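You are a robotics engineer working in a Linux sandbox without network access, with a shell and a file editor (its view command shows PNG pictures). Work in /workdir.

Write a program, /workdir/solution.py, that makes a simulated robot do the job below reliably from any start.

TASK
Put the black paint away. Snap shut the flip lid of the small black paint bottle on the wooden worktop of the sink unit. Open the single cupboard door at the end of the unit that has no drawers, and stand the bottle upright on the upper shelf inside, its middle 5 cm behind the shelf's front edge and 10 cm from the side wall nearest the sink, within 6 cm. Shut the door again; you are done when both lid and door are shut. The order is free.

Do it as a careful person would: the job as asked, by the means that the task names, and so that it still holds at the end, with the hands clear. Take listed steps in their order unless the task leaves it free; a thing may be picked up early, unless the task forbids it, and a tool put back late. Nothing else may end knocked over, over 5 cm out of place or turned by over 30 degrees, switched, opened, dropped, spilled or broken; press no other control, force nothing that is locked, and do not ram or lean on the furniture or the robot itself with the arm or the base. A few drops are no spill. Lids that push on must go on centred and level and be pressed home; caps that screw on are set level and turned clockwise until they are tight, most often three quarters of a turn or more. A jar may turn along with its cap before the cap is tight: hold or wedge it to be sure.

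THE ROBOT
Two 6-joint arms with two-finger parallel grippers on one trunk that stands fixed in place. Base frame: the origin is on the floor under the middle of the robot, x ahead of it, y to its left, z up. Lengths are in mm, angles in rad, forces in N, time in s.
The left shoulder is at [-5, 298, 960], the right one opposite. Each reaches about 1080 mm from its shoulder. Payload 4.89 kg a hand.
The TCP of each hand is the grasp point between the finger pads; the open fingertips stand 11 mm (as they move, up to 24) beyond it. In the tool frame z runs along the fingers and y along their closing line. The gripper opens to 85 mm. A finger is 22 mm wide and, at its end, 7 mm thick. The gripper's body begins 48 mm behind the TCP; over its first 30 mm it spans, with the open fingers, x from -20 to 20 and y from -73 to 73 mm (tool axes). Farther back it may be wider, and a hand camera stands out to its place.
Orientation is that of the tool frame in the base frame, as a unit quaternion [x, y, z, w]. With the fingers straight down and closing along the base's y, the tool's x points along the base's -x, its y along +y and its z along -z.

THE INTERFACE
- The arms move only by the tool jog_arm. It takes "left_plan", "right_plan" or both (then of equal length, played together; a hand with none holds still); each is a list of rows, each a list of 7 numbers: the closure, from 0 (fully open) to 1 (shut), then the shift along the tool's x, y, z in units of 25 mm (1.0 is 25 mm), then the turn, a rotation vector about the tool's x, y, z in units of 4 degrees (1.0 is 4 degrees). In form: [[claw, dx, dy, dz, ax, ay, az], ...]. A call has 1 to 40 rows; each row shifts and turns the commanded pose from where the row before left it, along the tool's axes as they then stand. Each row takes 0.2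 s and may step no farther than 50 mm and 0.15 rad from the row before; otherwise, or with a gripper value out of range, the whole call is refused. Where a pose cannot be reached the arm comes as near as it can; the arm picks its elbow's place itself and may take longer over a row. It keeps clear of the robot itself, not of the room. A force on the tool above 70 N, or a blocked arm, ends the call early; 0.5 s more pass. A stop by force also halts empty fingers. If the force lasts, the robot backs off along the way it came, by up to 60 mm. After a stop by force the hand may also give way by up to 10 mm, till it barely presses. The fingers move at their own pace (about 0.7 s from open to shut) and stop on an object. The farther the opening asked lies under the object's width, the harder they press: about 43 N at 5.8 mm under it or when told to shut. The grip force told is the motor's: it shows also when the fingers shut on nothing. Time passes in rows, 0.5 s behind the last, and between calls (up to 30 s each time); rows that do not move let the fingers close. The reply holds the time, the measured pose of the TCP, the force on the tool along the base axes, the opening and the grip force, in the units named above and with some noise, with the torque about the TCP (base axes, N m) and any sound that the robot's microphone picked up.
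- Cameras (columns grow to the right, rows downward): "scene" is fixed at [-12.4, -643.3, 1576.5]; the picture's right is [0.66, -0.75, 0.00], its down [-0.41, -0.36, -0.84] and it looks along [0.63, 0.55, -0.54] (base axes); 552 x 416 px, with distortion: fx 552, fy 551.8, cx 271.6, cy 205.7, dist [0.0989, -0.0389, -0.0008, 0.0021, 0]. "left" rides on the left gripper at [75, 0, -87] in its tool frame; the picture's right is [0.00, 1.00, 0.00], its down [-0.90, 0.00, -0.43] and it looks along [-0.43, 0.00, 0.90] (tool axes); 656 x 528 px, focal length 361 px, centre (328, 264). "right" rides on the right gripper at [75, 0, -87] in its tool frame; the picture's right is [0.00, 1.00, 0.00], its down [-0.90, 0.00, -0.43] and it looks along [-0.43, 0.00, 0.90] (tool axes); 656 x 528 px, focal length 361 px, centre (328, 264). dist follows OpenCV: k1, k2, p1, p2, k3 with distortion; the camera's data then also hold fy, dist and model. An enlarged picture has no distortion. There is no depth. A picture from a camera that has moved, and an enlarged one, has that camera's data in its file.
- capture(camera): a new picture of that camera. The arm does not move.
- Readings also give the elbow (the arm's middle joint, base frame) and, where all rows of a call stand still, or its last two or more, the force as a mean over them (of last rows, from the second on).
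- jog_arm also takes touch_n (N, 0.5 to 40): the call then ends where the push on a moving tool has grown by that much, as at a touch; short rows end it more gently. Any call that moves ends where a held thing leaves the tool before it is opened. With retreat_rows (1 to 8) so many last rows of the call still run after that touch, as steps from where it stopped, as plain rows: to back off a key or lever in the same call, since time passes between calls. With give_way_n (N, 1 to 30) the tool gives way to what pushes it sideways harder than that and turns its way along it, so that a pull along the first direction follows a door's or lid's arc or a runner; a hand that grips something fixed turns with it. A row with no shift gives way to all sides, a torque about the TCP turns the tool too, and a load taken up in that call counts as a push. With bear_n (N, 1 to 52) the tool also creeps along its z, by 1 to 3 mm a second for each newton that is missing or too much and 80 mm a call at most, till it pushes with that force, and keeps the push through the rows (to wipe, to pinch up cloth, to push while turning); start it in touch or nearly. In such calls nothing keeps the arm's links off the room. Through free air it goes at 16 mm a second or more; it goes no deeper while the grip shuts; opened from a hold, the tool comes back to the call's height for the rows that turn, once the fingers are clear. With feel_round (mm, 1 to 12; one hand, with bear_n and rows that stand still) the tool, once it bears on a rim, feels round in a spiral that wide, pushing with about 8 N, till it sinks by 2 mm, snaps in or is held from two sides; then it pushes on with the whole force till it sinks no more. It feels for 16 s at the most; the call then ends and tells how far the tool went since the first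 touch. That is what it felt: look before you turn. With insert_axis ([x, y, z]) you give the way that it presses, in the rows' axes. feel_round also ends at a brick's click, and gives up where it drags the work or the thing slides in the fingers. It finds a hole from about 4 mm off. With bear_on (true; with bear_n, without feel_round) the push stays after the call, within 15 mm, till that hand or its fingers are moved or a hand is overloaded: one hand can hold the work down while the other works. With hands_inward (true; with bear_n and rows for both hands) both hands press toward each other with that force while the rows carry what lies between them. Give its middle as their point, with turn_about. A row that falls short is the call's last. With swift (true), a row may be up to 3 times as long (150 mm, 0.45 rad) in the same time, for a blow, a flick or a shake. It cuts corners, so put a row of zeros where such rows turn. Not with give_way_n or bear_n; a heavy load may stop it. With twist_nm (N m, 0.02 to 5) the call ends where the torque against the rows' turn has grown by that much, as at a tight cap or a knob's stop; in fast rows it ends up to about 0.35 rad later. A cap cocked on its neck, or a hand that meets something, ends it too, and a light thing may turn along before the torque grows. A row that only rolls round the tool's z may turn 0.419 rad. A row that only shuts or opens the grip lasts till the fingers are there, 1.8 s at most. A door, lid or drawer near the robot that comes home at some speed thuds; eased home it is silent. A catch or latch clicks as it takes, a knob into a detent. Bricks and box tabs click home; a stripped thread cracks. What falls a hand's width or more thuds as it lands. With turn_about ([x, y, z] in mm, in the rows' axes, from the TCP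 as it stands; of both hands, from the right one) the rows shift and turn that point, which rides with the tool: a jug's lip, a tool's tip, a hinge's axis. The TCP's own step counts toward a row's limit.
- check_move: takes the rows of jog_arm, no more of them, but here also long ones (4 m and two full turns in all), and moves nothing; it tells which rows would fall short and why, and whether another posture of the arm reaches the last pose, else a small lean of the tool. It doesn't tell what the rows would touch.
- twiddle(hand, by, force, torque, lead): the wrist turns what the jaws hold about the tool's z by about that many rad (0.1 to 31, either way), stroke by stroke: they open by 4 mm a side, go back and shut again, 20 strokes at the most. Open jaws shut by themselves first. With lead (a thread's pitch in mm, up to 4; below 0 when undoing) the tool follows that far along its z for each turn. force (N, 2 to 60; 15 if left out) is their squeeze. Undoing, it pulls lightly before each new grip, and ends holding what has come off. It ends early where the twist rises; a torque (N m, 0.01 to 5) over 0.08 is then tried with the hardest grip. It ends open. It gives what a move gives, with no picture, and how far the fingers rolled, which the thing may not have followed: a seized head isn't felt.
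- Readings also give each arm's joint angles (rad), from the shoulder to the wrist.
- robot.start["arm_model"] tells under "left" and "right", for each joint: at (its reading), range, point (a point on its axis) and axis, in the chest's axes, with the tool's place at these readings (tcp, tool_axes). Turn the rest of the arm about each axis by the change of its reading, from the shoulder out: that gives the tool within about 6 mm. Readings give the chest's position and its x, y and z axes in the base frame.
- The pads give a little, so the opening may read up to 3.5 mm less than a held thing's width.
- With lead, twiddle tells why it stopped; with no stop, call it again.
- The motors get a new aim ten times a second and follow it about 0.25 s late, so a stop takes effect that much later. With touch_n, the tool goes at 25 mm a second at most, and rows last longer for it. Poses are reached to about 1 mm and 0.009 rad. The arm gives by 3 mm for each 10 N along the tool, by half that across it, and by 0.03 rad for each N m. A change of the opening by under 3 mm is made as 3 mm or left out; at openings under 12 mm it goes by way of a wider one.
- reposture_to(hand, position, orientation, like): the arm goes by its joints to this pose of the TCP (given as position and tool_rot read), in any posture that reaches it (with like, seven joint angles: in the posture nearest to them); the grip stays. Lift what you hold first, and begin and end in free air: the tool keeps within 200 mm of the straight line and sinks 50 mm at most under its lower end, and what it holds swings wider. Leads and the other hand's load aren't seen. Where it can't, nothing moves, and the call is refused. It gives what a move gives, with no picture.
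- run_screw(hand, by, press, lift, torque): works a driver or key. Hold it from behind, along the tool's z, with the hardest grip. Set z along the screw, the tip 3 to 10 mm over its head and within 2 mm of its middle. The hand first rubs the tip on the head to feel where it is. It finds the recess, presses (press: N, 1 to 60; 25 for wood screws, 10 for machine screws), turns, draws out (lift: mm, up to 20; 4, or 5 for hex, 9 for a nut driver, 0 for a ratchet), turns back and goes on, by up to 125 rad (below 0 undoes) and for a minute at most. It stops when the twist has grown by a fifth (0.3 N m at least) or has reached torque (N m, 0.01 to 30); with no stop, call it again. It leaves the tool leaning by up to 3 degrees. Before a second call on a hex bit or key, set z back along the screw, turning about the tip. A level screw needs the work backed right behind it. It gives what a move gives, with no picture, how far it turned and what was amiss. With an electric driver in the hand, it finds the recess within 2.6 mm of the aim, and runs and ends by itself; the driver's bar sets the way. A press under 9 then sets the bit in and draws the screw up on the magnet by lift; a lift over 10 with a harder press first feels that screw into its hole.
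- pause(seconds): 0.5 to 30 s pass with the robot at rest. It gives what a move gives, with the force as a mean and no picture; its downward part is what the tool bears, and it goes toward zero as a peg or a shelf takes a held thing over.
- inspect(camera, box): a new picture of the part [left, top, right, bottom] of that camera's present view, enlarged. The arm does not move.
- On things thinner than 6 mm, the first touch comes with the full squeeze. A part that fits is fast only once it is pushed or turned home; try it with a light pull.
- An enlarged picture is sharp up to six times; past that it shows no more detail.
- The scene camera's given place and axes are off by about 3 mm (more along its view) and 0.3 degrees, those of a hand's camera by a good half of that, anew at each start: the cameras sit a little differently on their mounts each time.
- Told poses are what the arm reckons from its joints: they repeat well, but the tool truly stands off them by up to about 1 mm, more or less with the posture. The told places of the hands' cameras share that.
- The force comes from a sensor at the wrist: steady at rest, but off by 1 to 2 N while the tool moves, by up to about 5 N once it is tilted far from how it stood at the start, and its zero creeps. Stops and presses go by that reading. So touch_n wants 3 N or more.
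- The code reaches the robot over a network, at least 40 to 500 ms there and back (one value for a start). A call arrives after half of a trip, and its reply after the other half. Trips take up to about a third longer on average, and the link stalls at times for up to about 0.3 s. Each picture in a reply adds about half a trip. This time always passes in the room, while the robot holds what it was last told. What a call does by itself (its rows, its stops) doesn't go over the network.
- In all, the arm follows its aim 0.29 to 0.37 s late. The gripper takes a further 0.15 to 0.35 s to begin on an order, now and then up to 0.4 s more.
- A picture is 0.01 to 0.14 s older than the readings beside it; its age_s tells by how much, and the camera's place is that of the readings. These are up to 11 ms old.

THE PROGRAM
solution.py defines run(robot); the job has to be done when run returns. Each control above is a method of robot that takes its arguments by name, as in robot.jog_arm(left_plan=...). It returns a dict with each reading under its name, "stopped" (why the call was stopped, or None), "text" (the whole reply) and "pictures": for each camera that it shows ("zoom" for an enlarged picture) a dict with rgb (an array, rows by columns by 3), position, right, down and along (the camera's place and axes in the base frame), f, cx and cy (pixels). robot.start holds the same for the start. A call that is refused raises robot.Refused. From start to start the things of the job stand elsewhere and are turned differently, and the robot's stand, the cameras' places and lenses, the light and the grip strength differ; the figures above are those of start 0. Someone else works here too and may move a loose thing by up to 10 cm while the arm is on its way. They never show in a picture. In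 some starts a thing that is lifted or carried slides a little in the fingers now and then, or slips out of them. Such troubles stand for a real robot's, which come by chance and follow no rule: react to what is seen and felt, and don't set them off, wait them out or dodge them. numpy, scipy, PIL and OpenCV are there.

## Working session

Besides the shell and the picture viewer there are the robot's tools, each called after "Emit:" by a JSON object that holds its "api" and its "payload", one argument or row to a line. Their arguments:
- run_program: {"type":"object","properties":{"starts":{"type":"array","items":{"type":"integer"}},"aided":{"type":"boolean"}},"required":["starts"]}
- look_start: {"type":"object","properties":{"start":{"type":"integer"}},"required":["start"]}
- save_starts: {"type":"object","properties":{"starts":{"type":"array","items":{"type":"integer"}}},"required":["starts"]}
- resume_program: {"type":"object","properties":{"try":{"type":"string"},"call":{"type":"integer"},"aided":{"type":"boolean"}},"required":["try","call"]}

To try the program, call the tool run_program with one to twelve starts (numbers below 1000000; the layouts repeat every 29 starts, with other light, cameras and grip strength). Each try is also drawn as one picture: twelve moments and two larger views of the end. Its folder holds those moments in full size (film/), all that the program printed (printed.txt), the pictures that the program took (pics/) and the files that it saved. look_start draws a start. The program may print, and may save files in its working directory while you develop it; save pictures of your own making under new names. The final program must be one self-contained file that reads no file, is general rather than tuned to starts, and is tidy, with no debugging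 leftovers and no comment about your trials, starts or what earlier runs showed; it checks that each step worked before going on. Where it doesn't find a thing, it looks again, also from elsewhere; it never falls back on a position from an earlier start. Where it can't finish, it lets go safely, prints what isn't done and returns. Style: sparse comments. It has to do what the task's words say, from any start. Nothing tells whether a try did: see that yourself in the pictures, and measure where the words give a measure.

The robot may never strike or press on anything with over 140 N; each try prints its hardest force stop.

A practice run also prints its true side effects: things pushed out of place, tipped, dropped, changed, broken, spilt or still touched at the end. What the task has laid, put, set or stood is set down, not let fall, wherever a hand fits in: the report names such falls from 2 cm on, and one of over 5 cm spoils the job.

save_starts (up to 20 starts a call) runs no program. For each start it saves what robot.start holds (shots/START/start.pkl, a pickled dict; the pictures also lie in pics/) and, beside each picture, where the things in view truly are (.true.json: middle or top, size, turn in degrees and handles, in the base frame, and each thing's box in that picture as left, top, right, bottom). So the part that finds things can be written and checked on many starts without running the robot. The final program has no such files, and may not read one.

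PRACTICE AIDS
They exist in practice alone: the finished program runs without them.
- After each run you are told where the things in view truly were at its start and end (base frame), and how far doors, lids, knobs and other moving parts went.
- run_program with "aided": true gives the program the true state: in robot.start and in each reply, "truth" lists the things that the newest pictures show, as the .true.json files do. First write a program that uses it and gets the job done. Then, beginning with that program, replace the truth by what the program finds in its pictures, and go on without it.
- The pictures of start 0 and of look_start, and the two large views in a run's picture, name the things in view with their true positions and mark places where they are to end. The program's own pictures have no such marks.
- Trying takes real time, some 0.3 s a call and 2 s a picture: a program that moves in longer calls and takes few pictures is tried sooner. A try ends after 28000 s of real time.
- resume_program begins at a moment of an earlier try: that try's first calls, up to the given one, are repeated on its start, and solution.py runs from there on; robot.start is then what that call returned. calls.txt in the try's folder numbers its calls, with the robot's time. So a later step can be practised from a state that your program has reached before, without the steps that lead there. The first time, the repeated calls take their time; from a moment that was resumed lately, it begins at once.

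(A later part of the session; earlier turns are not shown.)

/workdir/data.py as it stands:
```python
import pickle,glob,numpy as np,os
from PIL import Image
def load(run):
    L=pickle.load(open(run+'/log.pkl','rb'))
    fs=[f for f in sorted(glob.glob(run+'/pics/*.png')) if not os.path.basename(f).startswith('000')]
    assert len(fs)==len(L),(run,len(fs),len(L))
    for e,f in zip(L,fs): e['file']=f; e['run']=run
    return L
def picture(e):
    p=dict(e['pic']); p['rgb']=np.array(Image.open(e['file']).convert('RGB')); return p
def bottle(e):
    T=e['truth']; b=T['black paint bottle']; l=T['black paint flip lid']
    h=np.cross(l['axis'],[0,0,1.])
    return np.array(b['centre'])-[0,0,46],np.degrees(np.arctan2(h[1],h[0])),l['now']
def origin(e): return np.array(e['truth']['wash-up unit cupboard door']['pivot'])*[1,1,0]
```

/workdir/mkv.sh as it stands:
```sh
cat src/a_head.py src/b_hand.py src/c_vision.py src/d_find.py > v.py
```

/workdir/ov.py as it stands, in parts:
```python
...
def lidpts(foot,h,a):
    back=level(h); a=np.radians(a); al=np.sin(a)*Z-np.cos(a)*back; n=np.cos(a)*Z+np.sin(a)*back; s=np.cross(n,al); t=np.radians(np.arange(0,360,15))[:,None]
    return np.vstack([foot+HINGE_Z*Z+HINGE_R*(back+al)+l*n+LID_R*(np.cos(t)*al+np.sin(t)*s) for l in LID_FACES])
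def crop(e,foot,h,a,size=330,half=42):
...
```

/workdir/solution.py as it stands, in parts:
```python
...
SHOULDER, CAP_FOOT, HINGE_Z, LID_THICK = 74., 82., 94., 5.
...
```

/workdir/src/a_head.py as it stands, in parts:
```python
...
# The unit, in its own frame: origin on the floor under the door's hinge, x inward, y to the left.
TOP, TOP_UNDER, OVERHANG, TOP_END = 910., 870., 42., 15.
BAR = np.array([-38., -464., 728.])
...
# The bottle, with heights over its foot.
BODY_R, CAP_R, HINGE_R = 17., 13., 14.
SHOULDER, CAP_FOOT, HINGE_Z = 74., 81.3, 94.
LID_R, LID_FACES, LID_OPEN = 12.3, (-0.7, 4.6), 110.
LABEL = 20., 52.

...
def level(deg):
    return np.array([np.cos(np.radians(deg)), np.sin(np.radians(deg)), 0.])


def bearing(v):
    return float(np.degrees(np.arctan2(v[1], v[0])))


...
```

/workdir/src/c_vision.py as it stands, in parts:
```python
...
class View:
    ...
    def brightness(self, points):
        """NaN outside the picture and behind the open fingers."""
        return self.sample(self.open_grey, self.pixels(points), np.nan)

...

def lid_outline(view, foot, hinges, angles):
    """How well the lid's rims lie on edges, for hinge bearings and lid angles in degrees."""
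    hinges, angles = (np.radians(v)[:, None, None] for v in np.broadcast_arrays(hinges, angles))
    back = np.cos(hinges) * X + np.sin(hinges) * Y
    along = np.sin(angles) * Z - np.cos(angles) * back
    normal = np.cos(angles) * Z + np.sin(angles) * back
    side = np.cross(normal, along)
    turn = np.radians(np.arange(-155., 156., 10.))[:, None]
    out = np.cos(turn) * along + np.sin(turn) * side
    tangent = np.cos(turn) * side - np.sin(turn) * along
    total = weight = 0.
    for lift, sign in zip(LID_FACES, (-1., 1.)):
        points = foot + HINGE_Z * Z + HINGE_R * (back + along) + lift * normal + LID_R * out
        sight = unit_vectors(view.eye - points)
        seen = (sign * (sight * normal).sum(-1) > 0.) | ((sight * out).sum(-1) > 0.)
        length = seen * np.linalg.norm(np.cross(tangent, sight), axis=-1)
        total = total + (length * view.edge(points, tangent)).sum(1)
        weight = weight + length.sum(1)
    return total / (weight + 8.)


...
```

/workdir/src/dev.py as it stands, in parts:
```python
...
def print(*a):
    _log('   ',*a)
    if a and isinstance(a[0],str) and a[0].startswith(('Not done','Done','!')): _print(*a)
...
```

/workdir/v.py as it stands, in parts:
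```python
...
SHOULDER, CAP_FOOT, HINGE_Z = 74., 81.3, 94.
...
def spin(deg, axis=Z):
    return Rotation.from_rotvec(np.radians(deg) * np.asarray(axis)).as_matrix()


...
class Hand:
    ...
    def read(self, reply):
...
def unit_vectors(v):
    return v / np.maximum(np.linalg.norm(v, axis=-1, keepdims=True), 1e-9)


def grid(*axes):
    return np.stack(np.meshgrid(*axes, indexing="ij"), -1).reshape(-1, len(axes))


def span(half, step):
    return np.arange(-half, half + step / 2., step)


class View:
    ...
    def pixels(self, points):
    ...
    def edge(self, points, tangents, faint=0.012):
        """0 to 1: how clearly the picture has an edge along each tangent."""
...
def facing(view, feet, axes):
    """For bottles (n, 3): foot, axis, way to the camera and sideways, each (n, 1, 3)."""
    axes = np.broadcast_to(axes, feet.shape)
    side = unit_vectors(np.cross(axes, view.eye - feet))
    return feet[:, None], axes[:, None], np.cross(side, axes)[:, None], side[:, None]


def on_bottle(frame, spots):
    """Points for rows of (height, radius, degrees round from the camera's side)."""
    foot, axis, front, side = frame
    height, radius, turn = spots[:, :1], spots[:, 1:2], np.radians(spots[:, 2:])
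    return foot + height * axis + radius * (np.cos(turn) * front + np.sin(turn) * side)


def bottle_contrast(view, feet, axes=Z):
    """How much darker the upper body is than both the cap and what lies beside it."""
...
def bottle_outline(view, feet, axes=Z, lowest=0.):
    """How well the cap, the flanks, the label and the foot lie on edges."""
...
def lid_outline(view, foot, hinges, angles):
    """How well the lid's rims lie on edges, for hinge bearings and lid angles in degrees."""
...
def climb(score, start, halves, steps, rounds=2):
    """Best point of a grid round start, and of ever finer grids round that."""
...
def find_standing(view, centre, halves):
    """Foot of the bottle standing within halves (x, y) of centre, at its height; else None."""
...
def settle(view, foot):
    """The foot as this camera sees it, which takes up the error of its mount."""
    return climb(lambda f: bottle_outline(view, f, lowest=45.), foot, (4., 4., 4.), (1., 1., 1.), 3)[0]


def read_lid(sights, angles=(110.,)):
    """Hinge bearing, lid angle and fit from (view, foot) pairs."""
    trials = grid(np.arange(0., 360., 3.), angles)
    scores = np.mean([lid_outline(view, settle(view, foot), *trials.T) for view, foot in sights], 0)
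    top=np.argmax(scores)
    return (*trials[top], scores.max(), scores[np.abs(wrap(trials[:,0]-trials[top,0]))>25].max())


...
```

View /workdir/pics/a.png

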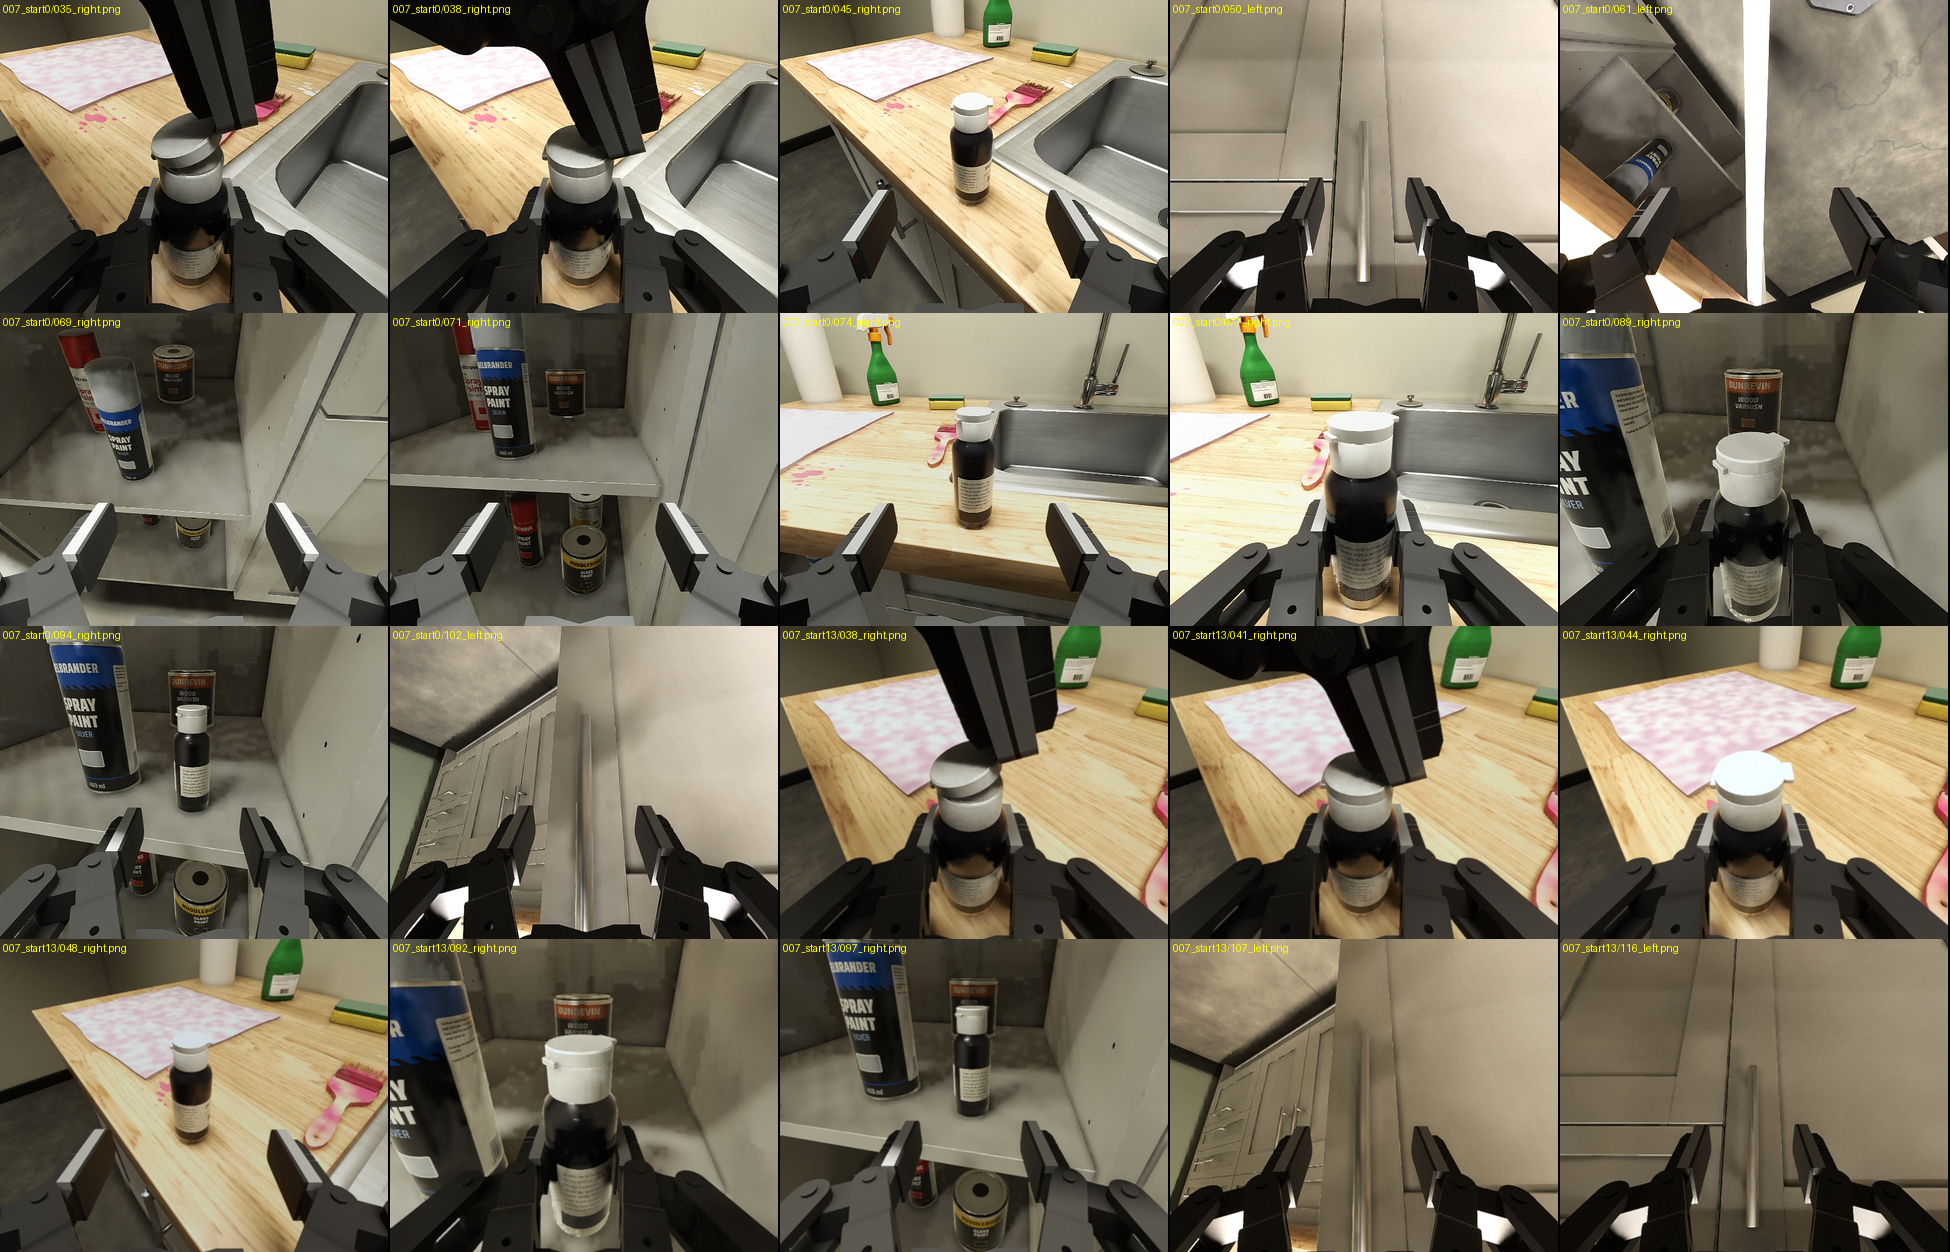

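```bash
cd /workdir && sed -i 's/TOP, TOP_UNDER, OVERHANG, TOP_END = 910., 870., 42., 15./TOP, TOP_UNDER, OVERHANG, TOP_END = 910., 870., 41.5, 22./' src/a_head.py && sh mkv.sh && cat > t5.py <<'E'
from data import *
from v import *
import time
np.set_printoptions(precision=1,suppress=True,linewidth=200)
def held(view,p,rot,height):
    def pose(t):
        axes=np.cos(t[:,2:]*np.pi/180)*Z+np.sin(t[:,2:]*np.pi/180)*ahead
        return p+t[:,3:]*rot[:,1]+t[:,1:2]*ahead-t[:,:1]*axes,axes
    ahead=level(bearing(rot[:,2]))
    def pose(t):
        tilt=np.radians(t[:,2:3]); axes=np.cos(tilt)*Z+np.sin(tilt)*ahead
        return p+t[:,3:]*rot[:,1]+t[:,1:2]*ahead-t[:,:1]*axes,axes
    return climb(lambda t:bottle_outline(view,*pose(t)),(height+10,0,0,0),(24,9,15,3),(2,3,3,1.5),3)
for r in sorted(glob.glob('runs/00[67]*')):
    L=load(r); o=r.startswith('runs/007'); print(r[5:],end=' ')
    for e in L[-8 if o else -7:-3][::2]:
        if e['last']['right_gripper_width']>40: continue
        p=np.array(e['last']['right_position']); rot=Rotation.from_quat(e['last']['right_tool_rot']).as_matrix()
        b=e['truth']['black paint bottle']; t=time.process_time()
        x,s=held(View(picture(e)),p,rot,42)
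        print(f"h{p[2]-b['centre'][2]+46:.0f} t{b['tilt']}",x,f'{s:.2f} {time.process_time()-t:.1f}s',end=' | ')
    e=L[-3]; ft,h,a=bottle(e); V=View(picture(e))
    f,sc,c=find_standing(V,np.r_[ft[:2],520],(60,60)); print((f-ft),f'{sc:.2f} {c:.2f}',end=' ')
    l=read_lid([(V,f)],np.arange(0,121,5.)); print(l[1],round(l[2],2),a)
E
python t5.py; cat > t6.py <<'E'
from data import *
from v import *
np.set_printoptions(precision=2,suppress=True,linewidth=200)
for r in sorted(glob.glob('runs/00[67]*')):
    L=load(r); o=r.startswith('runs/007'); print(r[5:],end=' ')
    k=[i for i,e in enumerate(L) if e['cam']=='left' and i>2][0]
    for e in L[k-4:k]:
        ft,h,a=bottle(e); V=View(picture(e)); f=settle(V,ft); A=np.arange(0,121,2.)
        s=lid_outline(V,f,h,A); print(f'| {a:4.0f}: {A[s.argmax()]:4.0f} {s.max():.2f} s0 {s[0]:.2f} s10 {s[5]:.2f}',end=' ')
    print()
E
python t6.py
```

```text
006_start10 h48 t0 [52.   4.5  4.5 -0.8] 0.35 0.3s | h48 t0 [50.   3.   1.5 -0.8] 0.45 0.2s | [-0.5 -0.3  1. ] 0.50 0.64 5.0 0.36 -0.0
006_start11 h48 t0 [49.5  0.8  1.5 -2.2] 0.42 0.2s | h47 t0 [49.   3.  -1.5 -2.2] 0.41 0.2s | [-2.2  2.3  1. ] 0.51 0.40 15.0 0.41 10.0
006_start15 h48 t0 [29.  -0.8  1.5  1.1] 0.32 0.2s | h48 t0 [50.  -0.8  6.   0.8] 0.38 0.2s | [4.  0.4 1. ] 0.59 0.59 90.0 0.36 -0.0
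006_start16 h49 t0 [50.   0.8  1.5 -1.5] 0.34 0.2s | h49 t0 [53.   0.8  6.  -1.9] 0.35 0.2s | [-1.9  0.1  1. ] 0.48 0.52 90.0 0.33 -0.0
006_start3 h48 t0 [50.  -0.8  3.   0. ] 0.39 0.2s | h49 t0 [48.  -3.   1.5 -0.8] 0.46 0.2s | [-0.2  0.   1. ] 0.61 0.55 90.0 0.39 -0.0
006_start4 h49 t0 [51.   3.8  2.2 -0.4] 0.35 0.2s | h48 t1 [49.   0.8  3.8 -0.4] 0.45 0.2s | [2.  2.1 1. ] 0.59 0.54 5.0 0.39 -0.0
006_start7 h47 t0 [31.   5.2  3.   0.4] 0.34 0.2s | h47 t0 [48.   3.   0.8  0. ] 0.46 0.2s | [0.  0.9 1. ] 0.51 0.65 90.0 0.33 -0.0
006_start8 h48 t0 [51.   3.8  0.8  1.1] 0.37 0.2s | h48 t0 [50.   3.   0.   0.8] 0.46 0.2s | [-5.4 -1.2  1. ] 0.42 0.62 5.0 0.41 -0.0
007_start0 h42 t0 [47.  -0.8  8.2 -1.9] 0.40 0.2s | h44 t1 [28.  -1.5  2.2 -1.9] 0.32 0.2s | h49 t3 [60.  -1.5  7.5 -1.5] 0.35 0.2s | [-3.1  0.1  1. ] 0.56 0.56 15.0 0.36 -0.0
007_start1 h42 t0 [44.  -0.8  6.   0. ] 0.37 0.2s | h43 t1 [43.5 -2.2  3.8  0. ] 0.32 0.2s | h43 t1 [44.   0.   1.5 -0.4] 0.40 0.2s | [3.9 0.9 1. ] 0.60 0.54 90.0 0.32 -0.0
007_start11 h42 t0 [47.   0.   6.8 -2.6] 0.38 0.2s | h42 t0 [26.   0.   3.8 -3. ] 0.35 0.2s | h44 t0 [46.  -1.5  2.2 -2.2] 0.40 0.2s | [-1.5  1.8  1. ] 0.52 0.35 5.0 0.34 -0.0
007_start12 h42 t0 [48.   1.5  7.5  0.4] 0.39 0.2s | h42 t0 [28.  3.  6.  0.] 0.33 0.2s | h41 t0 [46.   0.   6.   0.8] 0.34 0.2s | [-6.8 -0.4  1. ] 0.47 0.61 5.0 0.36 -0.0
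007_start13 h41 t0 [43.5 -0.8  2.2 -2.2] 0.40 0.2s | h41 t0 [43.  -0.8  2.2 -2.6] 0.34 0.2s | h42 t0 [46.   0.8  4.5 -2.2] 0.35 0.2s | [-6.1  1.3  1. ] 0.51 0.63 90.0 0.34 -0.0
007_start14 h42 t0 [47.   3.   7.5 -1.9] 0.36 0.2s | h42 t0 [45.5  3.   4.5 -2.6] 0.32 0.2s | h43 t0 [47.   3.   7.5 -1.9] 0.32 0.2s | [0.8 1.8 1. ] 0.53 0.54 5.0 0.29 -0.0
007_start17 h42 t0 [53.   8.2 10.5 -2.6] 0.31 0.2s | h42 t0 [28.5  4.5  6.  -2.6] 0.33 0.2s | h42 t0 [48.   2.2  6.8 -2.2] 0.34 0.2s | [-4.4  2.6  1. ] 0.46 0.62 5.0 0.41 -0.0
007_start18 h42 t0 [45.   0.8  5.2  1.9] 0.39 0.2s | h42 t0 [46.   2.2  6.   1.5] 0.31 0.2s | h42 t0 [43.   1.5  1.5  2.2] 0.42 0.2s | [ 2.6 -1.5  1. ] 0.61 0.56 5.0 0.31 -0.0
007_start2 h42 t0 [47.   3.8  3.8  0. ] 0.40 0.2s | h42 t1 [44.5  2.2  1.5 -0.4] 0.34 0.2s | h42 t0 [46.   2.2  3.  -0.8] 0.37 0.2s | [-5.5 -1.   1. ] 0.45 0.62 5.0 0.37 -0.0
007_start5 h42 t0 [46.   0.   4.5  0.8] 0.36 0.3s | h42 t0 [44.  -0.8  0.8  1.1] 0.34 0.2s | h42 t0 [43.  -2.2  0.   0.8] 0.39 0.2s | [-6.9 -1.5  1. ] 0.51 0.64 90.0 0.41 -0.0
007_start6 h43 t0 [43.5  0.8  1.5  1.1] 0.44 0.2s | h43 t0 [46.5  1.5  8.2  0.8] 0.32 0.2s | h42 t0 [43.   0.8  0.8  1.5] 0.46 0.2s | [ 1.1 -0.7  1. ] 0.58 0.58 90.0 0.34 -0.0
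007_start9 h41 t0 [46.   4.5  3.8  1.9] 0.41 0.2s | h42 t1 [26.5  4.5  6.   1.9] 0.32 0.2s | h41 t0 [44.   3.8  1.5  1.9] 0.37 0.2s | [ 0.5 -0.8  1. ] 0.55 0.55 5.0 0.36 -0.0
006_start10 |   18:   22 0.21 s0 0.09 s10 0.15 |   -0:    4 0.28 s0 0.26 s10 0.16 |   -0:    8 0.30 s0 0.19 s10 0.25 |   -0:    8 0.35 s0 0.15 s10 0.30 
006_start11 |   21:   24 0.22 s0 0.11 s10 0.17 |    8:   12 0.30 s0 0.11 s10 0.28 |   10:   12 0.28 s0 0.11 s10 0.21 |   10:   16 0.30 s0 0.13 s10 0.17 
006_start15 |   20:   24 0.24 s0 0.11 s10 0.18 |   -0:    4 0.22 s0 0.08 s10 0.18 |   -0:    2 0.31 s0 0.17 s10 0.20 |   -0:    4 0.27 s0 0.12 s10 0.18 
006_start16 |   20:   24 0.19 s0 0.10 s10 0.18 |   -0:    8 0.21 s0 0.07 s10 0.15 |   -0:    6 0.30 s0 0.17 s10 0.24 |   -0:    6 0.36 s0 0.21 s10 0.29 
006_start3 |   19:   22 0.23 s0 0.13 s10 0.21 |    2:    4 0.26 s0 0.12 s10 0.20 |   -0:    6 0.33 s0 0.23 s10 0.22 |   -0:    8 0.33 s0 0.15 s10 0.28 
006_start4 |   21:   24 0.27 s0 0.14 s10 0.16 |   -0:    4 0.29 s0 0.24 s10 0.17 |   -0:    4 0.37 s0 0.27 s10 0.18 |   -0:    4 0.26 s0 0.17 s10 0.17 
006_start7 |   18:   22 0.25 s0 0.12 s10 0.15 |   -0:    6 0.26 s0 0.14 s10 0.17 |   -0:    6 0.31 s0 0.17 s10 0.23 |   -0:    8 0.34 s0 0.14 s10 0.29 
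006_start8 |   18:   22 0.22 s0 0.13 s10 0.14 |   -0:    6 0.26 s0 0.17 s10 0.18 |   -0:    2 0.33 s0 0.23 s10 0.19 |   -0:    4 0.27 s0 0.24 s10 0.21 
007_start0 |   21:   24 0.26 s0 0.10 s10 0.20 |   -0:    4 0.27 s0 0.12 s10 0.16 |   -0:    4 0.38 s0 0.30 s10 0.19 |   -0:    6 0.33 s0 0.15 s10 0.28 
007_start1 |   17:   18 0.26 s0 0.16 s10 0.18 |   -0:    2 0.28 s0 0.27 s10 0.21 |   -0:    6 0.34 s0 0.25 s10 0.23 |   -0:    6 0.41 s0 0.25 s10 0.28 
007_start11 |   18:   22 0.23 s0 0.15 s10 0.15 |   -0:    6 0.26 s0 0.13 s10 0.17 |   -0:    6 0.33 s0 0.20 s10 0.25 |   -0:    6 0.34 s0 0.12 s10 0.26 
007_start12 |   18:    8 0.21 s0 0.12 s10 0.16 |   -0:    4 0.25 s0 0.11 s10 0.14 |   -0:    2 0.51 s0 0.41 s10 0.16 |   -0:    6 0.24 s0 0.06 s10 0.16 
007_start13 |   19:   22 0.23 s0 0.07 s10 0.17 |   -0:    2 0.25 s0 0.14 s10 0.19 |   -0:    6 0.30 s0 0.20 s10 0.23 |   -0:    6 0.27 s0 0.15 s10 0.21 
007_start14 |   20:   22 0.23 s0 0.08 s10 0.19 |   -0:    4 0.22 s0 0.08 s10 0.18 |   -0:    6 0.27 s0 0.12 s10 0.23 |   -0:    4 0.24 s0 0.15 s10 0.18 
007_start17 |   18:   20 0.28 s0 0.11 s10 0.16 |   -0:    4 0.31 s0 0.29 s10 0.18 |   -0:    4 0.38 s0 0.28 s10 0.23 |   -0:    4 0.29 s0 0.19 s10 0.17 
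007_start18 |   18:   20 0.25 s0 0.14 s10 0.13 |   -0:    2 0.27 s0 0.17 s10 0.17 |   -0:    4 0.35 s0 0.29 s10 0.20 |   -0:    6 0.30 s0 0.14 s10 0.27 
007_start2 |   20:   22 0.29 s0 0.14 s10 0.19 |   -0:    4 0.32 s0 0.26 s10 0.19 |   -0:    4 0.42 s0 0.28 s10 0.24 |   -0:    6 0.26 s0 0.10 s10 0.17 
007_start5 |   18:   20 0.27 s0 0.11 s10 0.15 |   -0:    6 0.20 s0 0.07 s10 0.17 |   -0:    2 0.29 s0 0.19 s10 0.19 |   -0:    4 0.27 s0 0.15 s10 0.19 
007_start6 |   19:   22 0.26 s0 0.11 s10 0.15 |   -0:    4 0.25 s0 0.14 s10 0.23 |   -0:    2 0.27 s0 0.21 s10 0.17 |   -0:    4 0.25 s0 0.12 s10 0.14 
007_start9 |   21:   26 0.27 s0 0.12 s10 0.17 |   -0:   10 0.26 s0 0.13 s10 0.26 |   -0:    8 0.34 s0 0.25 s10 0.26 |   -0:    6 0.43 s0 0.31 s10 0.29 
```

```bash
cd /workdir && cat > ov2.py <<'E'
from data import *
from v import *
def crop(e,box,k):
    p=picture(e); V=View(p); ft,h,a=bottle(e); ft[2]=round(ft[2]); 
    im=cv2.resize(p['rgb'][box[1]:box[3],box[0]:box[2]],None,fx=k,fy=k,interpolation=cv2.INTER_CUBIC)
    im=(255*(im/255.)**0.7).astype(np.uint8)
    fr=facing(V,ft[None],Z)
    for P,col in ((on_bottle(fr,np.vstack([grid([CAP_FOOT,94],[13],span(90,30)),grid([98.6],[12.3],span(180,30))]))[0],(255,0,0)),(on_bottle(fr,np.vstack([grid([10,30,40,60,70,74],[17],[-82,82]),grid([.8,20,52],[17],span(60,30))]))[0],(0,220,0))):
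        for q in (V.pixels(P)-box[:2]+.5)*k-.5: cv2.circle(im,(int(q[0]),int(q[1])),2,col,-1)
    return im
ims=[]
for s,i in ((1,-8),(12,-8),(17,-8),(9,-4)):
    L=load(f'runs/007_start{s}'); ims.append(crop(L[i],(240,150,416,528),2.7))
Image.fromarray(np.hstack(ims)).save('pics/a.png')
E
python ov2.py
```

```text
(no output)
```

View /workdir/pics/a.png

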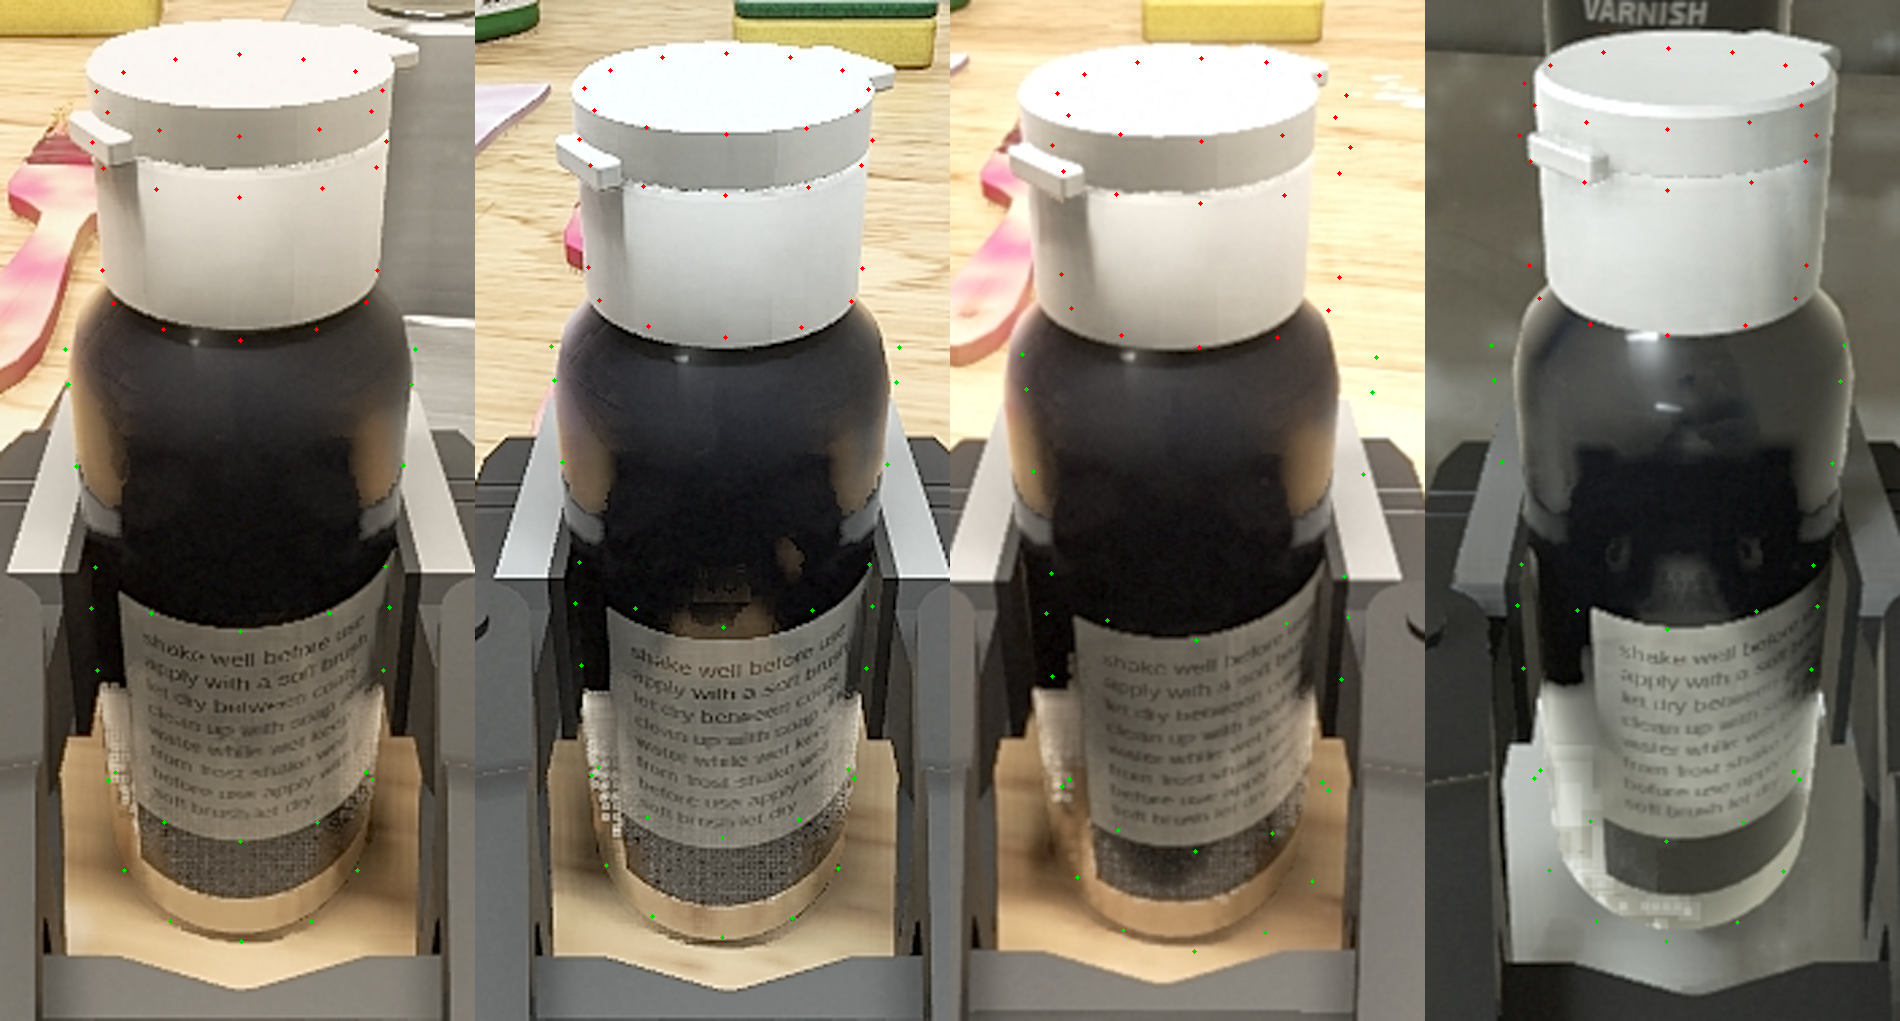

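```bash
cd /workdir && cat > t3.py <<'E'
from data import *
from v import *
from scipy.optimize import minimize
np.set_printoptions(precision=2,suppress=True,linewidth=200)
S=[]
for r in sorted(glob.glob('runs/00[67]*')):
    L=load(r); o=r.startswith('runs/007')
    k=[i for i,e in enumerate(L) if e['cam']=='left' and i>2][0]
    for e in L[3+o:k]:
        ft,h,a=bottle(e)
        if e['cam']=='right':
            V=View(picture(e)); S.append((V,settle(V,ft),h,a,ft))
print(len(S),np.mean([s[1]-s[4] for s in S],0),np.std([s[1]-s[4] for s in S],0))
def sc(p,V,foot,h,a,_):
    hr,hz,c,l0,l1,rad=p; a=np.radians(a); back=level(h); al=np.sin(a)*Z-np.cos(a)*back; n=np.cos(a)*Z+np.sin(a)*back; s=np.cross(n,al)
    t=np.radians(np.arange(-155.,156.,10))[:,None]; out=np.cos(t)*al+np.sin(t)*s; tg=np.cos(t)*s-np.sin(t)*al; T=W=0
    for l,sg in((l0,-1),(l1,1)):
        P=foot+hz*Z+hr*back+c*al+l*n+rad*out; si=unit_vectors(V.eye-P); seen=(sg*si@n>0)|((si*out).sum(-1)>0)
        T+=(seen*V.edge(P,tg)).sum(); W+=seen.sum()
    return T/W
f=lambda x:-np.mean([sc((x[0],x[1],x[0],*x[2:]),*s) for s in S])
for x0 in([13.5,95,0,5.2,12.7],):
    r=minimize(f,x0,method='Nelder-Mead',options=dict(initial_simplex=np.vstack([x0,x0+.5*np.eye(5)]),xatol=.05,fatol=1e-3)); print(r.x,r.fun)
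E
python t3.py
```

```text
170 [ 0.06  0.62 -0.32] [1.65 1.69 1.36]
[13.49 95.02  0.09  5.01 12.65] -0.47152003000438336
```

```bash
cd /workdir && python - <<'E'
s=open('src/a_head.py').read()
s=s.replace("BODY_R, CAP_R, HINGE_R = 17., 13., 14.","BODY_R, CAP_R, HINGE_R, LID_R = 17., 13., 13.5, 12.7")
s=s.replace("SHOULDER, CAP_FOOT, HINGE_Z = 74., 81.3, 94.\nLID_R, LID_FACES, LID_OPEN = 12.3, (-0.7, 4.6), 110.\nLABEL = 20., 52.","SHOULDER, CAP_FOOT, HINGE_Z, LID_THICK = 74., 81.3, 95., 5.\nLABEL = 20., 52.")
open('src/a_head.py','w').write(s)
s=open('src/c_vision.py').read()
s=s.replace("for lift, sign in zip(LID_FACES, (-1., 1.)):","for lift, sign in ((0., -1.), (LID_THICK, 1.)):")
s=s.replace('''def lid_outline(''','''def shut_cap(view, feet, axes=Z):
    """How well a shut cap fits: its rims on edges, and bright over the dark shoulder."""
    frame = _, axis, front, side = facing(view, feet, axes)
    spots = np.vstack([grid([HINGE_Z + LID_THICK], [LID_R], np.arange(0., 360., 12.)),
                       grid([HINGE_Z], [CAP_R], span(60., 12.))])
    turn = np.radians(spots[:, 2:])
    rims = view.edge(on_bottle(frame, spots), np.cos(turn) * side - np.sin(turn) * front).mean(1)
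    over, under = (view.brightness(on_bottle(frame, grid([CAP_FOOT + h], [CAP_R], span(40., 20.)))) for h in (2., -2.))
    return rims + np.nan_to_num((over - under) / (over + under + 0.1)).mean(1)


def lid_outline(''')
open('src/c_vision.py','w').write(s)
s=open('ov.py').read().replace("for l in LID_FACES","for l in (0,LID_THICK)")
open('ov.py','w').write(s)
s=open('t5.py').read().replace("climb(lambda t:bottle_outline(view,*pose(t))","climb(lambda t:bottle_outline(view,*pose(t))+.5*shut_cap(view,*pose(t))")
open('t5.py','w').write(s)
E
sh mkv.sh; python t5.py; python t6.py
```

```text
006_start10 h48 t0 [48.5  3.   0.  -0.8] 1.00 0.4s | h48 t0 [49.5  2.2  1.5 -0.8] 0.95 0.3s | [-0.5 -0.3  1. ] 0.50 0.64 0.0 0.41 -0.0
006_start11 h48 t0 [48.5  0.   1.5 -2.2] 0.87 0.3s | h47 t0 [50.   0.   4.5 -2.6] 0.83 0.3s | [-2.2  2.3  1. ] 0.51 0.40 10.0 0.39 10.0
006_start15 h48 t0 [46.5  0.8 -2.2  1.1] 0.94 0.3s | h48 t0 [48.5 -1.5  4.5  1.1] 0.87 0.3s | [4.  0.4 1. ] 0.59 0.59 90.0 0.39 -0.0
006_start16 h49 t0 [49.   0.8  0.  -1.5] 0.90 0.3s | h49 t0 [49.   1.5 -1.5 -2.2] 0.97 0.3s | [-1.9  0.1  1. ] 0.48 0.52 5.0 0.36 -0.0
006_start3 h48 t0 [48.  -2.2  1.5 -0.4] 0.90 0.4s | h49 t0 [49.5 -3.   4.5 -0.8] 0.87 0.3s | [-0.2  0.   1. ] 0.61 0.55 5.0 0.43 -0.0
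006_start4 h49 t0 [49.5  0.8  3.8 -0.4] 0.84 0.3s | h48 t1 [48.   1.5  0.8 -0.8] 1.07 0.3s | [2.  2.1 1. ] 0.59 0.54 0.0 0.39 -0.0
006_start7 h47 t0 [48.5  3.8  1.5  0. ] 0.93 0.4s | h47 t0 [47.   2.2 -0.8 -0.4] 1.03 0.3s | [0.  0.9 1. ] 0.51 0.65 10.0 0.36 -0.0
006_start8 h48 t0 [50.   3.   0.   1.1] 1.01 0.3s | h48 t0 [50.   3.   0.   0.8] 1.05 0.3s | [-5.4 -1.2  1. ] 0.42 0.62 10.0 0.43 -0.0
007_start0 h42 t0 [45.  -3.   6.8 -1.5] 0.88 0.3s | h44 t1 [47.  -5.2  6.  -1.5] 0.74 0.3s | h49 t3 [56.5 -5.2  6.  -1.9] 0.73 0.3s | [-3.1  0.1  1. ] 0.56 0.56 5.0 0.38 -0.0
007_start1 h42 t0 [43.  -0.8  4.5  0. ] 0.85 0.3s | h43 t1 [43.5 -2.2  3.8  0. ] 0.76 0.3s | h43 t1 [43.  -1.5  1.5 -0.4] 0.80 0.3s | [3.9 0.9 1. ] 0.60 0.54 5.0 0.37 -0.0
007_start11 h42 t0 [42.5 -1.5  0.  -2.2] 1.01 0.3s | h42 t0 [44.  -3.   4.5 -3. ] 0.76 0.3s | h44 t0 [43.5 -3.   0.  -2.2] 0.92 0.3s | [-1.5  1.8  1. ] 0.52 0.35 5.0 0.37 -0.0
007_start12 h42 t0 [45.5 -0.8  6.   0. ] 0.87 0.3s | h42 t0 [44.5 -1.5  4.5  0. ] 0.80 0.3s | h41 t0 [42.  -0.8 -0.8  0. ] 0.90 0.3s | [-6.8 -0.4  1. ] 0.47 0.61 0.0 0.42 -0.0
007_start13 h41 t0 [41.  -2.2  0.  -1.9] 0.94 0.3s | h41 t0 [40.5 -2.2  0.  -2.6] 0.87 0.3s | h42 t0 [41.5  1.5 -3.  -1.9] 0.74 0.3s | [-6.1  1.3  1. ] 0.51 0.63 5.0 0.35 -0.0
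007_start14 h42 t0 [42.   1.5  0.  -2.2] 0.96 0.3s | h42 t0 [44.5  0.8  6.  -2.6] 0.75 0.3s | h43 t0 [41.5  0.8 -0.8 -1.9] 0.83 0.3s | [0.8 1.8 1. ] 0.53 0.54 5.0 0.36 -0.0
007_start17 h42 t0 [46.5  0.8  6.  -2.2] 0.85 0.3s | h42 t0 [44.5  0.8  3.  -2.6] 0.79 0.3s | h42 t0 [44.5  0.8  1.5 -2.6] 0.78 0.4s | [-4.4  2.6  1. ] 0.46 0.62 0.0 0.39 -0.0
007_start18 h42 t0 [43.   0.8  2.2  1.9] 0.88 0.3s | h42 t0 [41.  -0.8  0.   1.5] 0.86 0.3s | h42 t0 [42.5  0.8  1.5  1.9] 0.81 0.3s | [ 2.6 -1.5  1. ] 0.61 0.56 5.0 0.4 -0.0
007_start2 h42 t0 [45.   1.5  3.  -0.4] 0.88 0.3s | h42 t1 [43.   0.8  0.8 -0.4] 0.85 0.3s | h42 t0 [45.   0.8  3.  -0.8] 0.75 0.3s | [-5.5 -1.   1. ] 0.45 0.62 0.0 0.38 -0.0
007_start5 h42 t0 [44.  -0.8  2.2  0.8] 0.89 0.3s | h42 t0 [42.5 -2.2  0.   0.8] 0.85 0.3s | h42 t0 [42.5 -2.2 -0.8  0.8] 0.83 0.3s | [-6.9 -1.5  1. ] 0.51 0.64 0.0 0.43 -0.0
007_start6 h43 t0 [42.   0.   0.   1.1] 0.98 0.4s | h43 t0 [44.5  0.   6.   1.1] 0.76 0.3s | h42 t0 [41.5 -0.8 -0.8  1.1] 0.91 0.3s | [ 1.1 -0.7  1. ] 0.58 0.58 5.0 0.41 -0.0
007_start9 h41 t0 [41.5  0.8  0.   1.5] 0.97 0.3s | h42 t1 [41.5  1.5  0.   1.5] 0.84 0.3s | h41 t0 [41.5  1.5  0.   1.9] 0.90 0.3s | [ 0.5 -0.8  1. ] 0.55 0.55 5.0 0.41 -0.0
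006_start10 |   18:   18 0.34 s0 0.13 s10 0.15 |   -0:    0 0.23 s0 0.23 s10 0.07 |   -0:    0 0.58 s0 0.58 s10 0.12 |   -0:    2 0.55 s0 0.52 s10 0.20 
006_start11 |   21:   22 0.33 s0 0.17 s10 0.16 |    8:    8 0.31 s0 0.17 s10 0.22 |   10:   12 0.49 s0 0.19 s10 0.48 |   10:   12 0.47 s0 0.16 s10 0.38 
006_start15 |   20:   22 0.33 s0 0.15 s10 0.15 |   -0:    2 0.32 s0 0.31 s10 0.12 |   -0:    0 0.49 s0 0.49 s10 0.10 |   -0:    2 0.40 s0 0.31 s10 0.22 
006_start16 |   20:   22 0.28 s0 0.13 s10 0.11 |   -0:    2 0.29 s0 0.22 s10 0.12 |   -0:    2 0.51 s0 0.45 s10 0.17 |   -0:    2 0.52 s0 0.48 s10 0.19 
006_start3 |   19:   20 0.37 s0 0.16 s10 0.16 |    2:    2 0.39 s0 0.30 s10 0.12 |   -0:    0 0.58 s0 0.58 s10 0.12 |   -0:    2 0.55 s0 0.53 s10 0.17 
006_start4 |   21:   20 0.36 s0 0.14 s10 0.16 |   -0:    0 0.36 s0 0.36 s10 0.07 |   -0:    0 0.58 s0 0.58 s10 0.10 |   -0:    2 0.38 s0 0.38 s10 0.12 
006_start7 |   18:   18 0.35 s0 0.14 s10 0.15 |   -0:    0 0.33 s0 0.33 s10 0.09 |   -0:    0 0.57 s0 0.57 s10 0.11 |   -0:    2 0.55 s0 0.48 s10 0.20 
006_start8 |   18:   18 0.34 s0 0.18 s10 0.16 |   -0:    0 0.35 s0 0.35 s10 0.09 |   -0:    0 0.56 s0 0.56 s10 0.11 |   -0:    0 0.44 s0 0.44 s10 0.14 
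007_start0 |   21:   22 0.40 s0 0.16 s10 0.16 |   -0:    0 0.35 s0 0.35 s10 0.13 |   -0:    0 0.51 s0 0.51 s10 0.09 |   -0:    2 0.56 s0 0.52 s10 0.17 
007_start1 |   17:   16 0.40 s0 0.20 s10 0.13 |   -0:    0 0.41 s0 0.41 s10 0.07 |   -0:    0 0.60 s0 0.60 s10 0.08 |   -0:    0 0.56 s0 0.56 s10 0.13 
007_start11 |   18:   18 0.35 s0 0.17 s10 0.15 |   -0:    0 0.32 s0 0.32 s10 0.09 |   -0:    0 0.61 s0 0.61 s10 0.10 |   -0:    2 0.54 s0 0.46 s10 0.17 
007_start12 |   18:   20 0.32 s0 0.18 s10 0.15 |   -0:    2 0.33 s0 0.31 s10 0.15 |   -0:    0 0.22 s0 0.22 s10 0.12 |   -0:    2 0.39 s0 0.27 s10 0.16 
007_start13 |   19:   20 0.34 s0 0.15 s10 0.15 |   -0:    0 0.39 s0 0.39 s10 0.08 |   -0:    2 0.53 s0 0.52 s10 0.12 |   -0:    2 0.43 s0 0.36 s10 0.15 
007_start14 |   20:   22 0.35 s0 0.15 s10 0.15 |   -0:    2 0.36 s0 0.33 s10 0.16 |   -0:    2 0.50 s0 0.35 s10 0.16 |   -0:    2 0.38 s0 0.32 s10 0.14 
007_start17 |   18:   18 0.42 s0 0.17 s10 0.15 |   -0:    0 0.38 s0 0.38 s10 0.09 |   -0:    0 0.54 s0 0.54 s10 0.12 |   -0:    0 0.40 s0 0.40 s10 0.11 
007_start18 |   18:   16 0.42 s0 0.16 s10 0.15 |   -0:    0 0.40 s0 0.40 s10 0.08 |   -0:    0 0.53 s0 0.53 s10 0.10 |   -0:    2 0.52 s0 0.47 s10 0.21 
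007_start2 |   20:   18 0.47 s0 0.14 s10 0.18 |   -0:    0 0.35 s0 0.35 s10 0.11 |   -0:    0 0.52 s0 0.52 s10 0.19 |   -0:    2 0.37 s0 0.28 s10 0.14 
007_start5 |   18:   18 0.38 s0 0.15 s10 0.15 |   -0:    2 0.34 s0 0.24 s10 0.18 |   -0:    0 0.49 s0 0.49 s10 0.12 |   -0:    2 0.46 s0 0.40 s10 0.13 
007_start6 |   19:   18 0.44 s0 0.17 s10 0.14 |   -0:    0 0.45 s0 0.45 s10 0.11 |   -0:    0 0.51 s0 0.51 s10 0.09 |   -0:    2 0.36 s0 0.31 s10 0.11 
007_start9 |   21:   20 0.45 s0 0.14 s10 0.17 |   -0:    0 0.43 s0 0.43 s10 0.11 |   -0:    0 0.58 s0 0.58 s10 0.14 |   -0:    0 0.58 s0 0.58 s10 0.19 
```

```bash
cd /workdir && cat > t7.py <<'E'
from data import *
from v import *
np.set_printoptions(precision=2,suppress=True,linewidth=200)
def cands(view,centre,halves,n=6):
    feet = centre + grid(span(halves[0], 4.), span(halves[1], 4.), [0.])
    contrast = bottle_contrast(view, feet); out=[]
    for _ in range(n):
        guess = feet[np.argmax(contrast)]
        if contrast.max() < .2: break
        away = spin(bearing(guess - view.eye)).T
        fit=lambda s: bottle_outline(view, guess + s @ away) + 0.1 * bottle_contrast(view, guess + s @ away)
        shift, score = climb(fit, np.zeros(3), (24., 7., 0.), (1.5, 1., 1.), 3)
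        f=guess+shift@away
        out.append((f,score,bottle_contrast(view,f[None])[0]))
        contrast[np.linalg.norm(feet - guess, axis=1) < 25.] = 0.
    return out
T=[];F=[]
for r in sorted(glob.glob('runs/00[67]*')):
    L=load(r); o=r.startswith('runs/007'); O=origin(L[-1])
    for i in [1+o,2+o,3+o,4+o,-9 if o else -8,-3]:
        e=L[i]; ft,h,a=bottle(e); V=View(picture(e))
        C=cands(V,O+[230,-520,910],(270,400)) if i!=-3 else cands(V,O+[200,-300,520],(160,170))
        t=[c for c in C if np.linalg.norm(c[0]-ft)<12]; f=[c for c in C if np.linalg.norm(c[0]-ft)>50]
        T.append((*max([c[1:] for c in t] or [(0,0)]),i))
        for c in f: F.append((*c[1:],i,*(c[0]-O)[:2]))
print(np.array(sorted(T))[:10]); print(np.array(sorted(T,key=lambda t:t[1]))[:6]); print(np.array(sorted(F)[::-1][:14]))
E
python t7.py
```

```text
[[ 0.36  1.44  2.  ]
 [ 0.37  0.61  3.  ]
 [ 0.39  1.43  3.  ]
 [ 0.39  0.73  4.  ]
 [ 0.42  0.62 -3.  ]
 [ 0.44  0.71  2.  ]
 [ 0.45  0.62 -3.  ]
 [ 0.46  0.62 -3.  ]
 [ 0.46  0.79  4.  ]
 [ 0.46  0.97  4.  ]]
[[ 0.52  0.35 -3.  ]
 [ 0.51  0.4  -3.  ]
 [ 0.48  0.52 -3.  ]
 [ 0.53  0.54 -3.  ]
 [ 0.59  0.54 -3.  ]
 [ 0.6   0.54 -3.  ]]
[[   0.34    0.08   -8.     73.05 -480.22]
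 [   0.32    0.      4.    -37.84 -565.84]
 [   0.29    0.09   -9.    115.78 -660.73]
 [   0.27    0.      4.    -41.63 -554.61]
 [   0.25    0.      4.    -37.28 -575.9 ]
 [   0.24   -0.06   -9.    120.8  -670.86]
 [   0.23    0.18   -8.     79.36 -631.9 ]
 [   0.23    0.18    1.    301.86 -644.36]
 [   0.23    0.18    1.    301.9  -644.2 ]
 [   0.22    0.47   -3.    108.89 -280.1 ]
 [   0.22    0.23   -8.    472.82 -239.95]
 [   0.22    0.1    -9.    484.61 -857.42]
 [   0.22    0.39   -3.    109.5  -276.32]
 [   0.22    0.12    2.    295.79 -643.47]]
```

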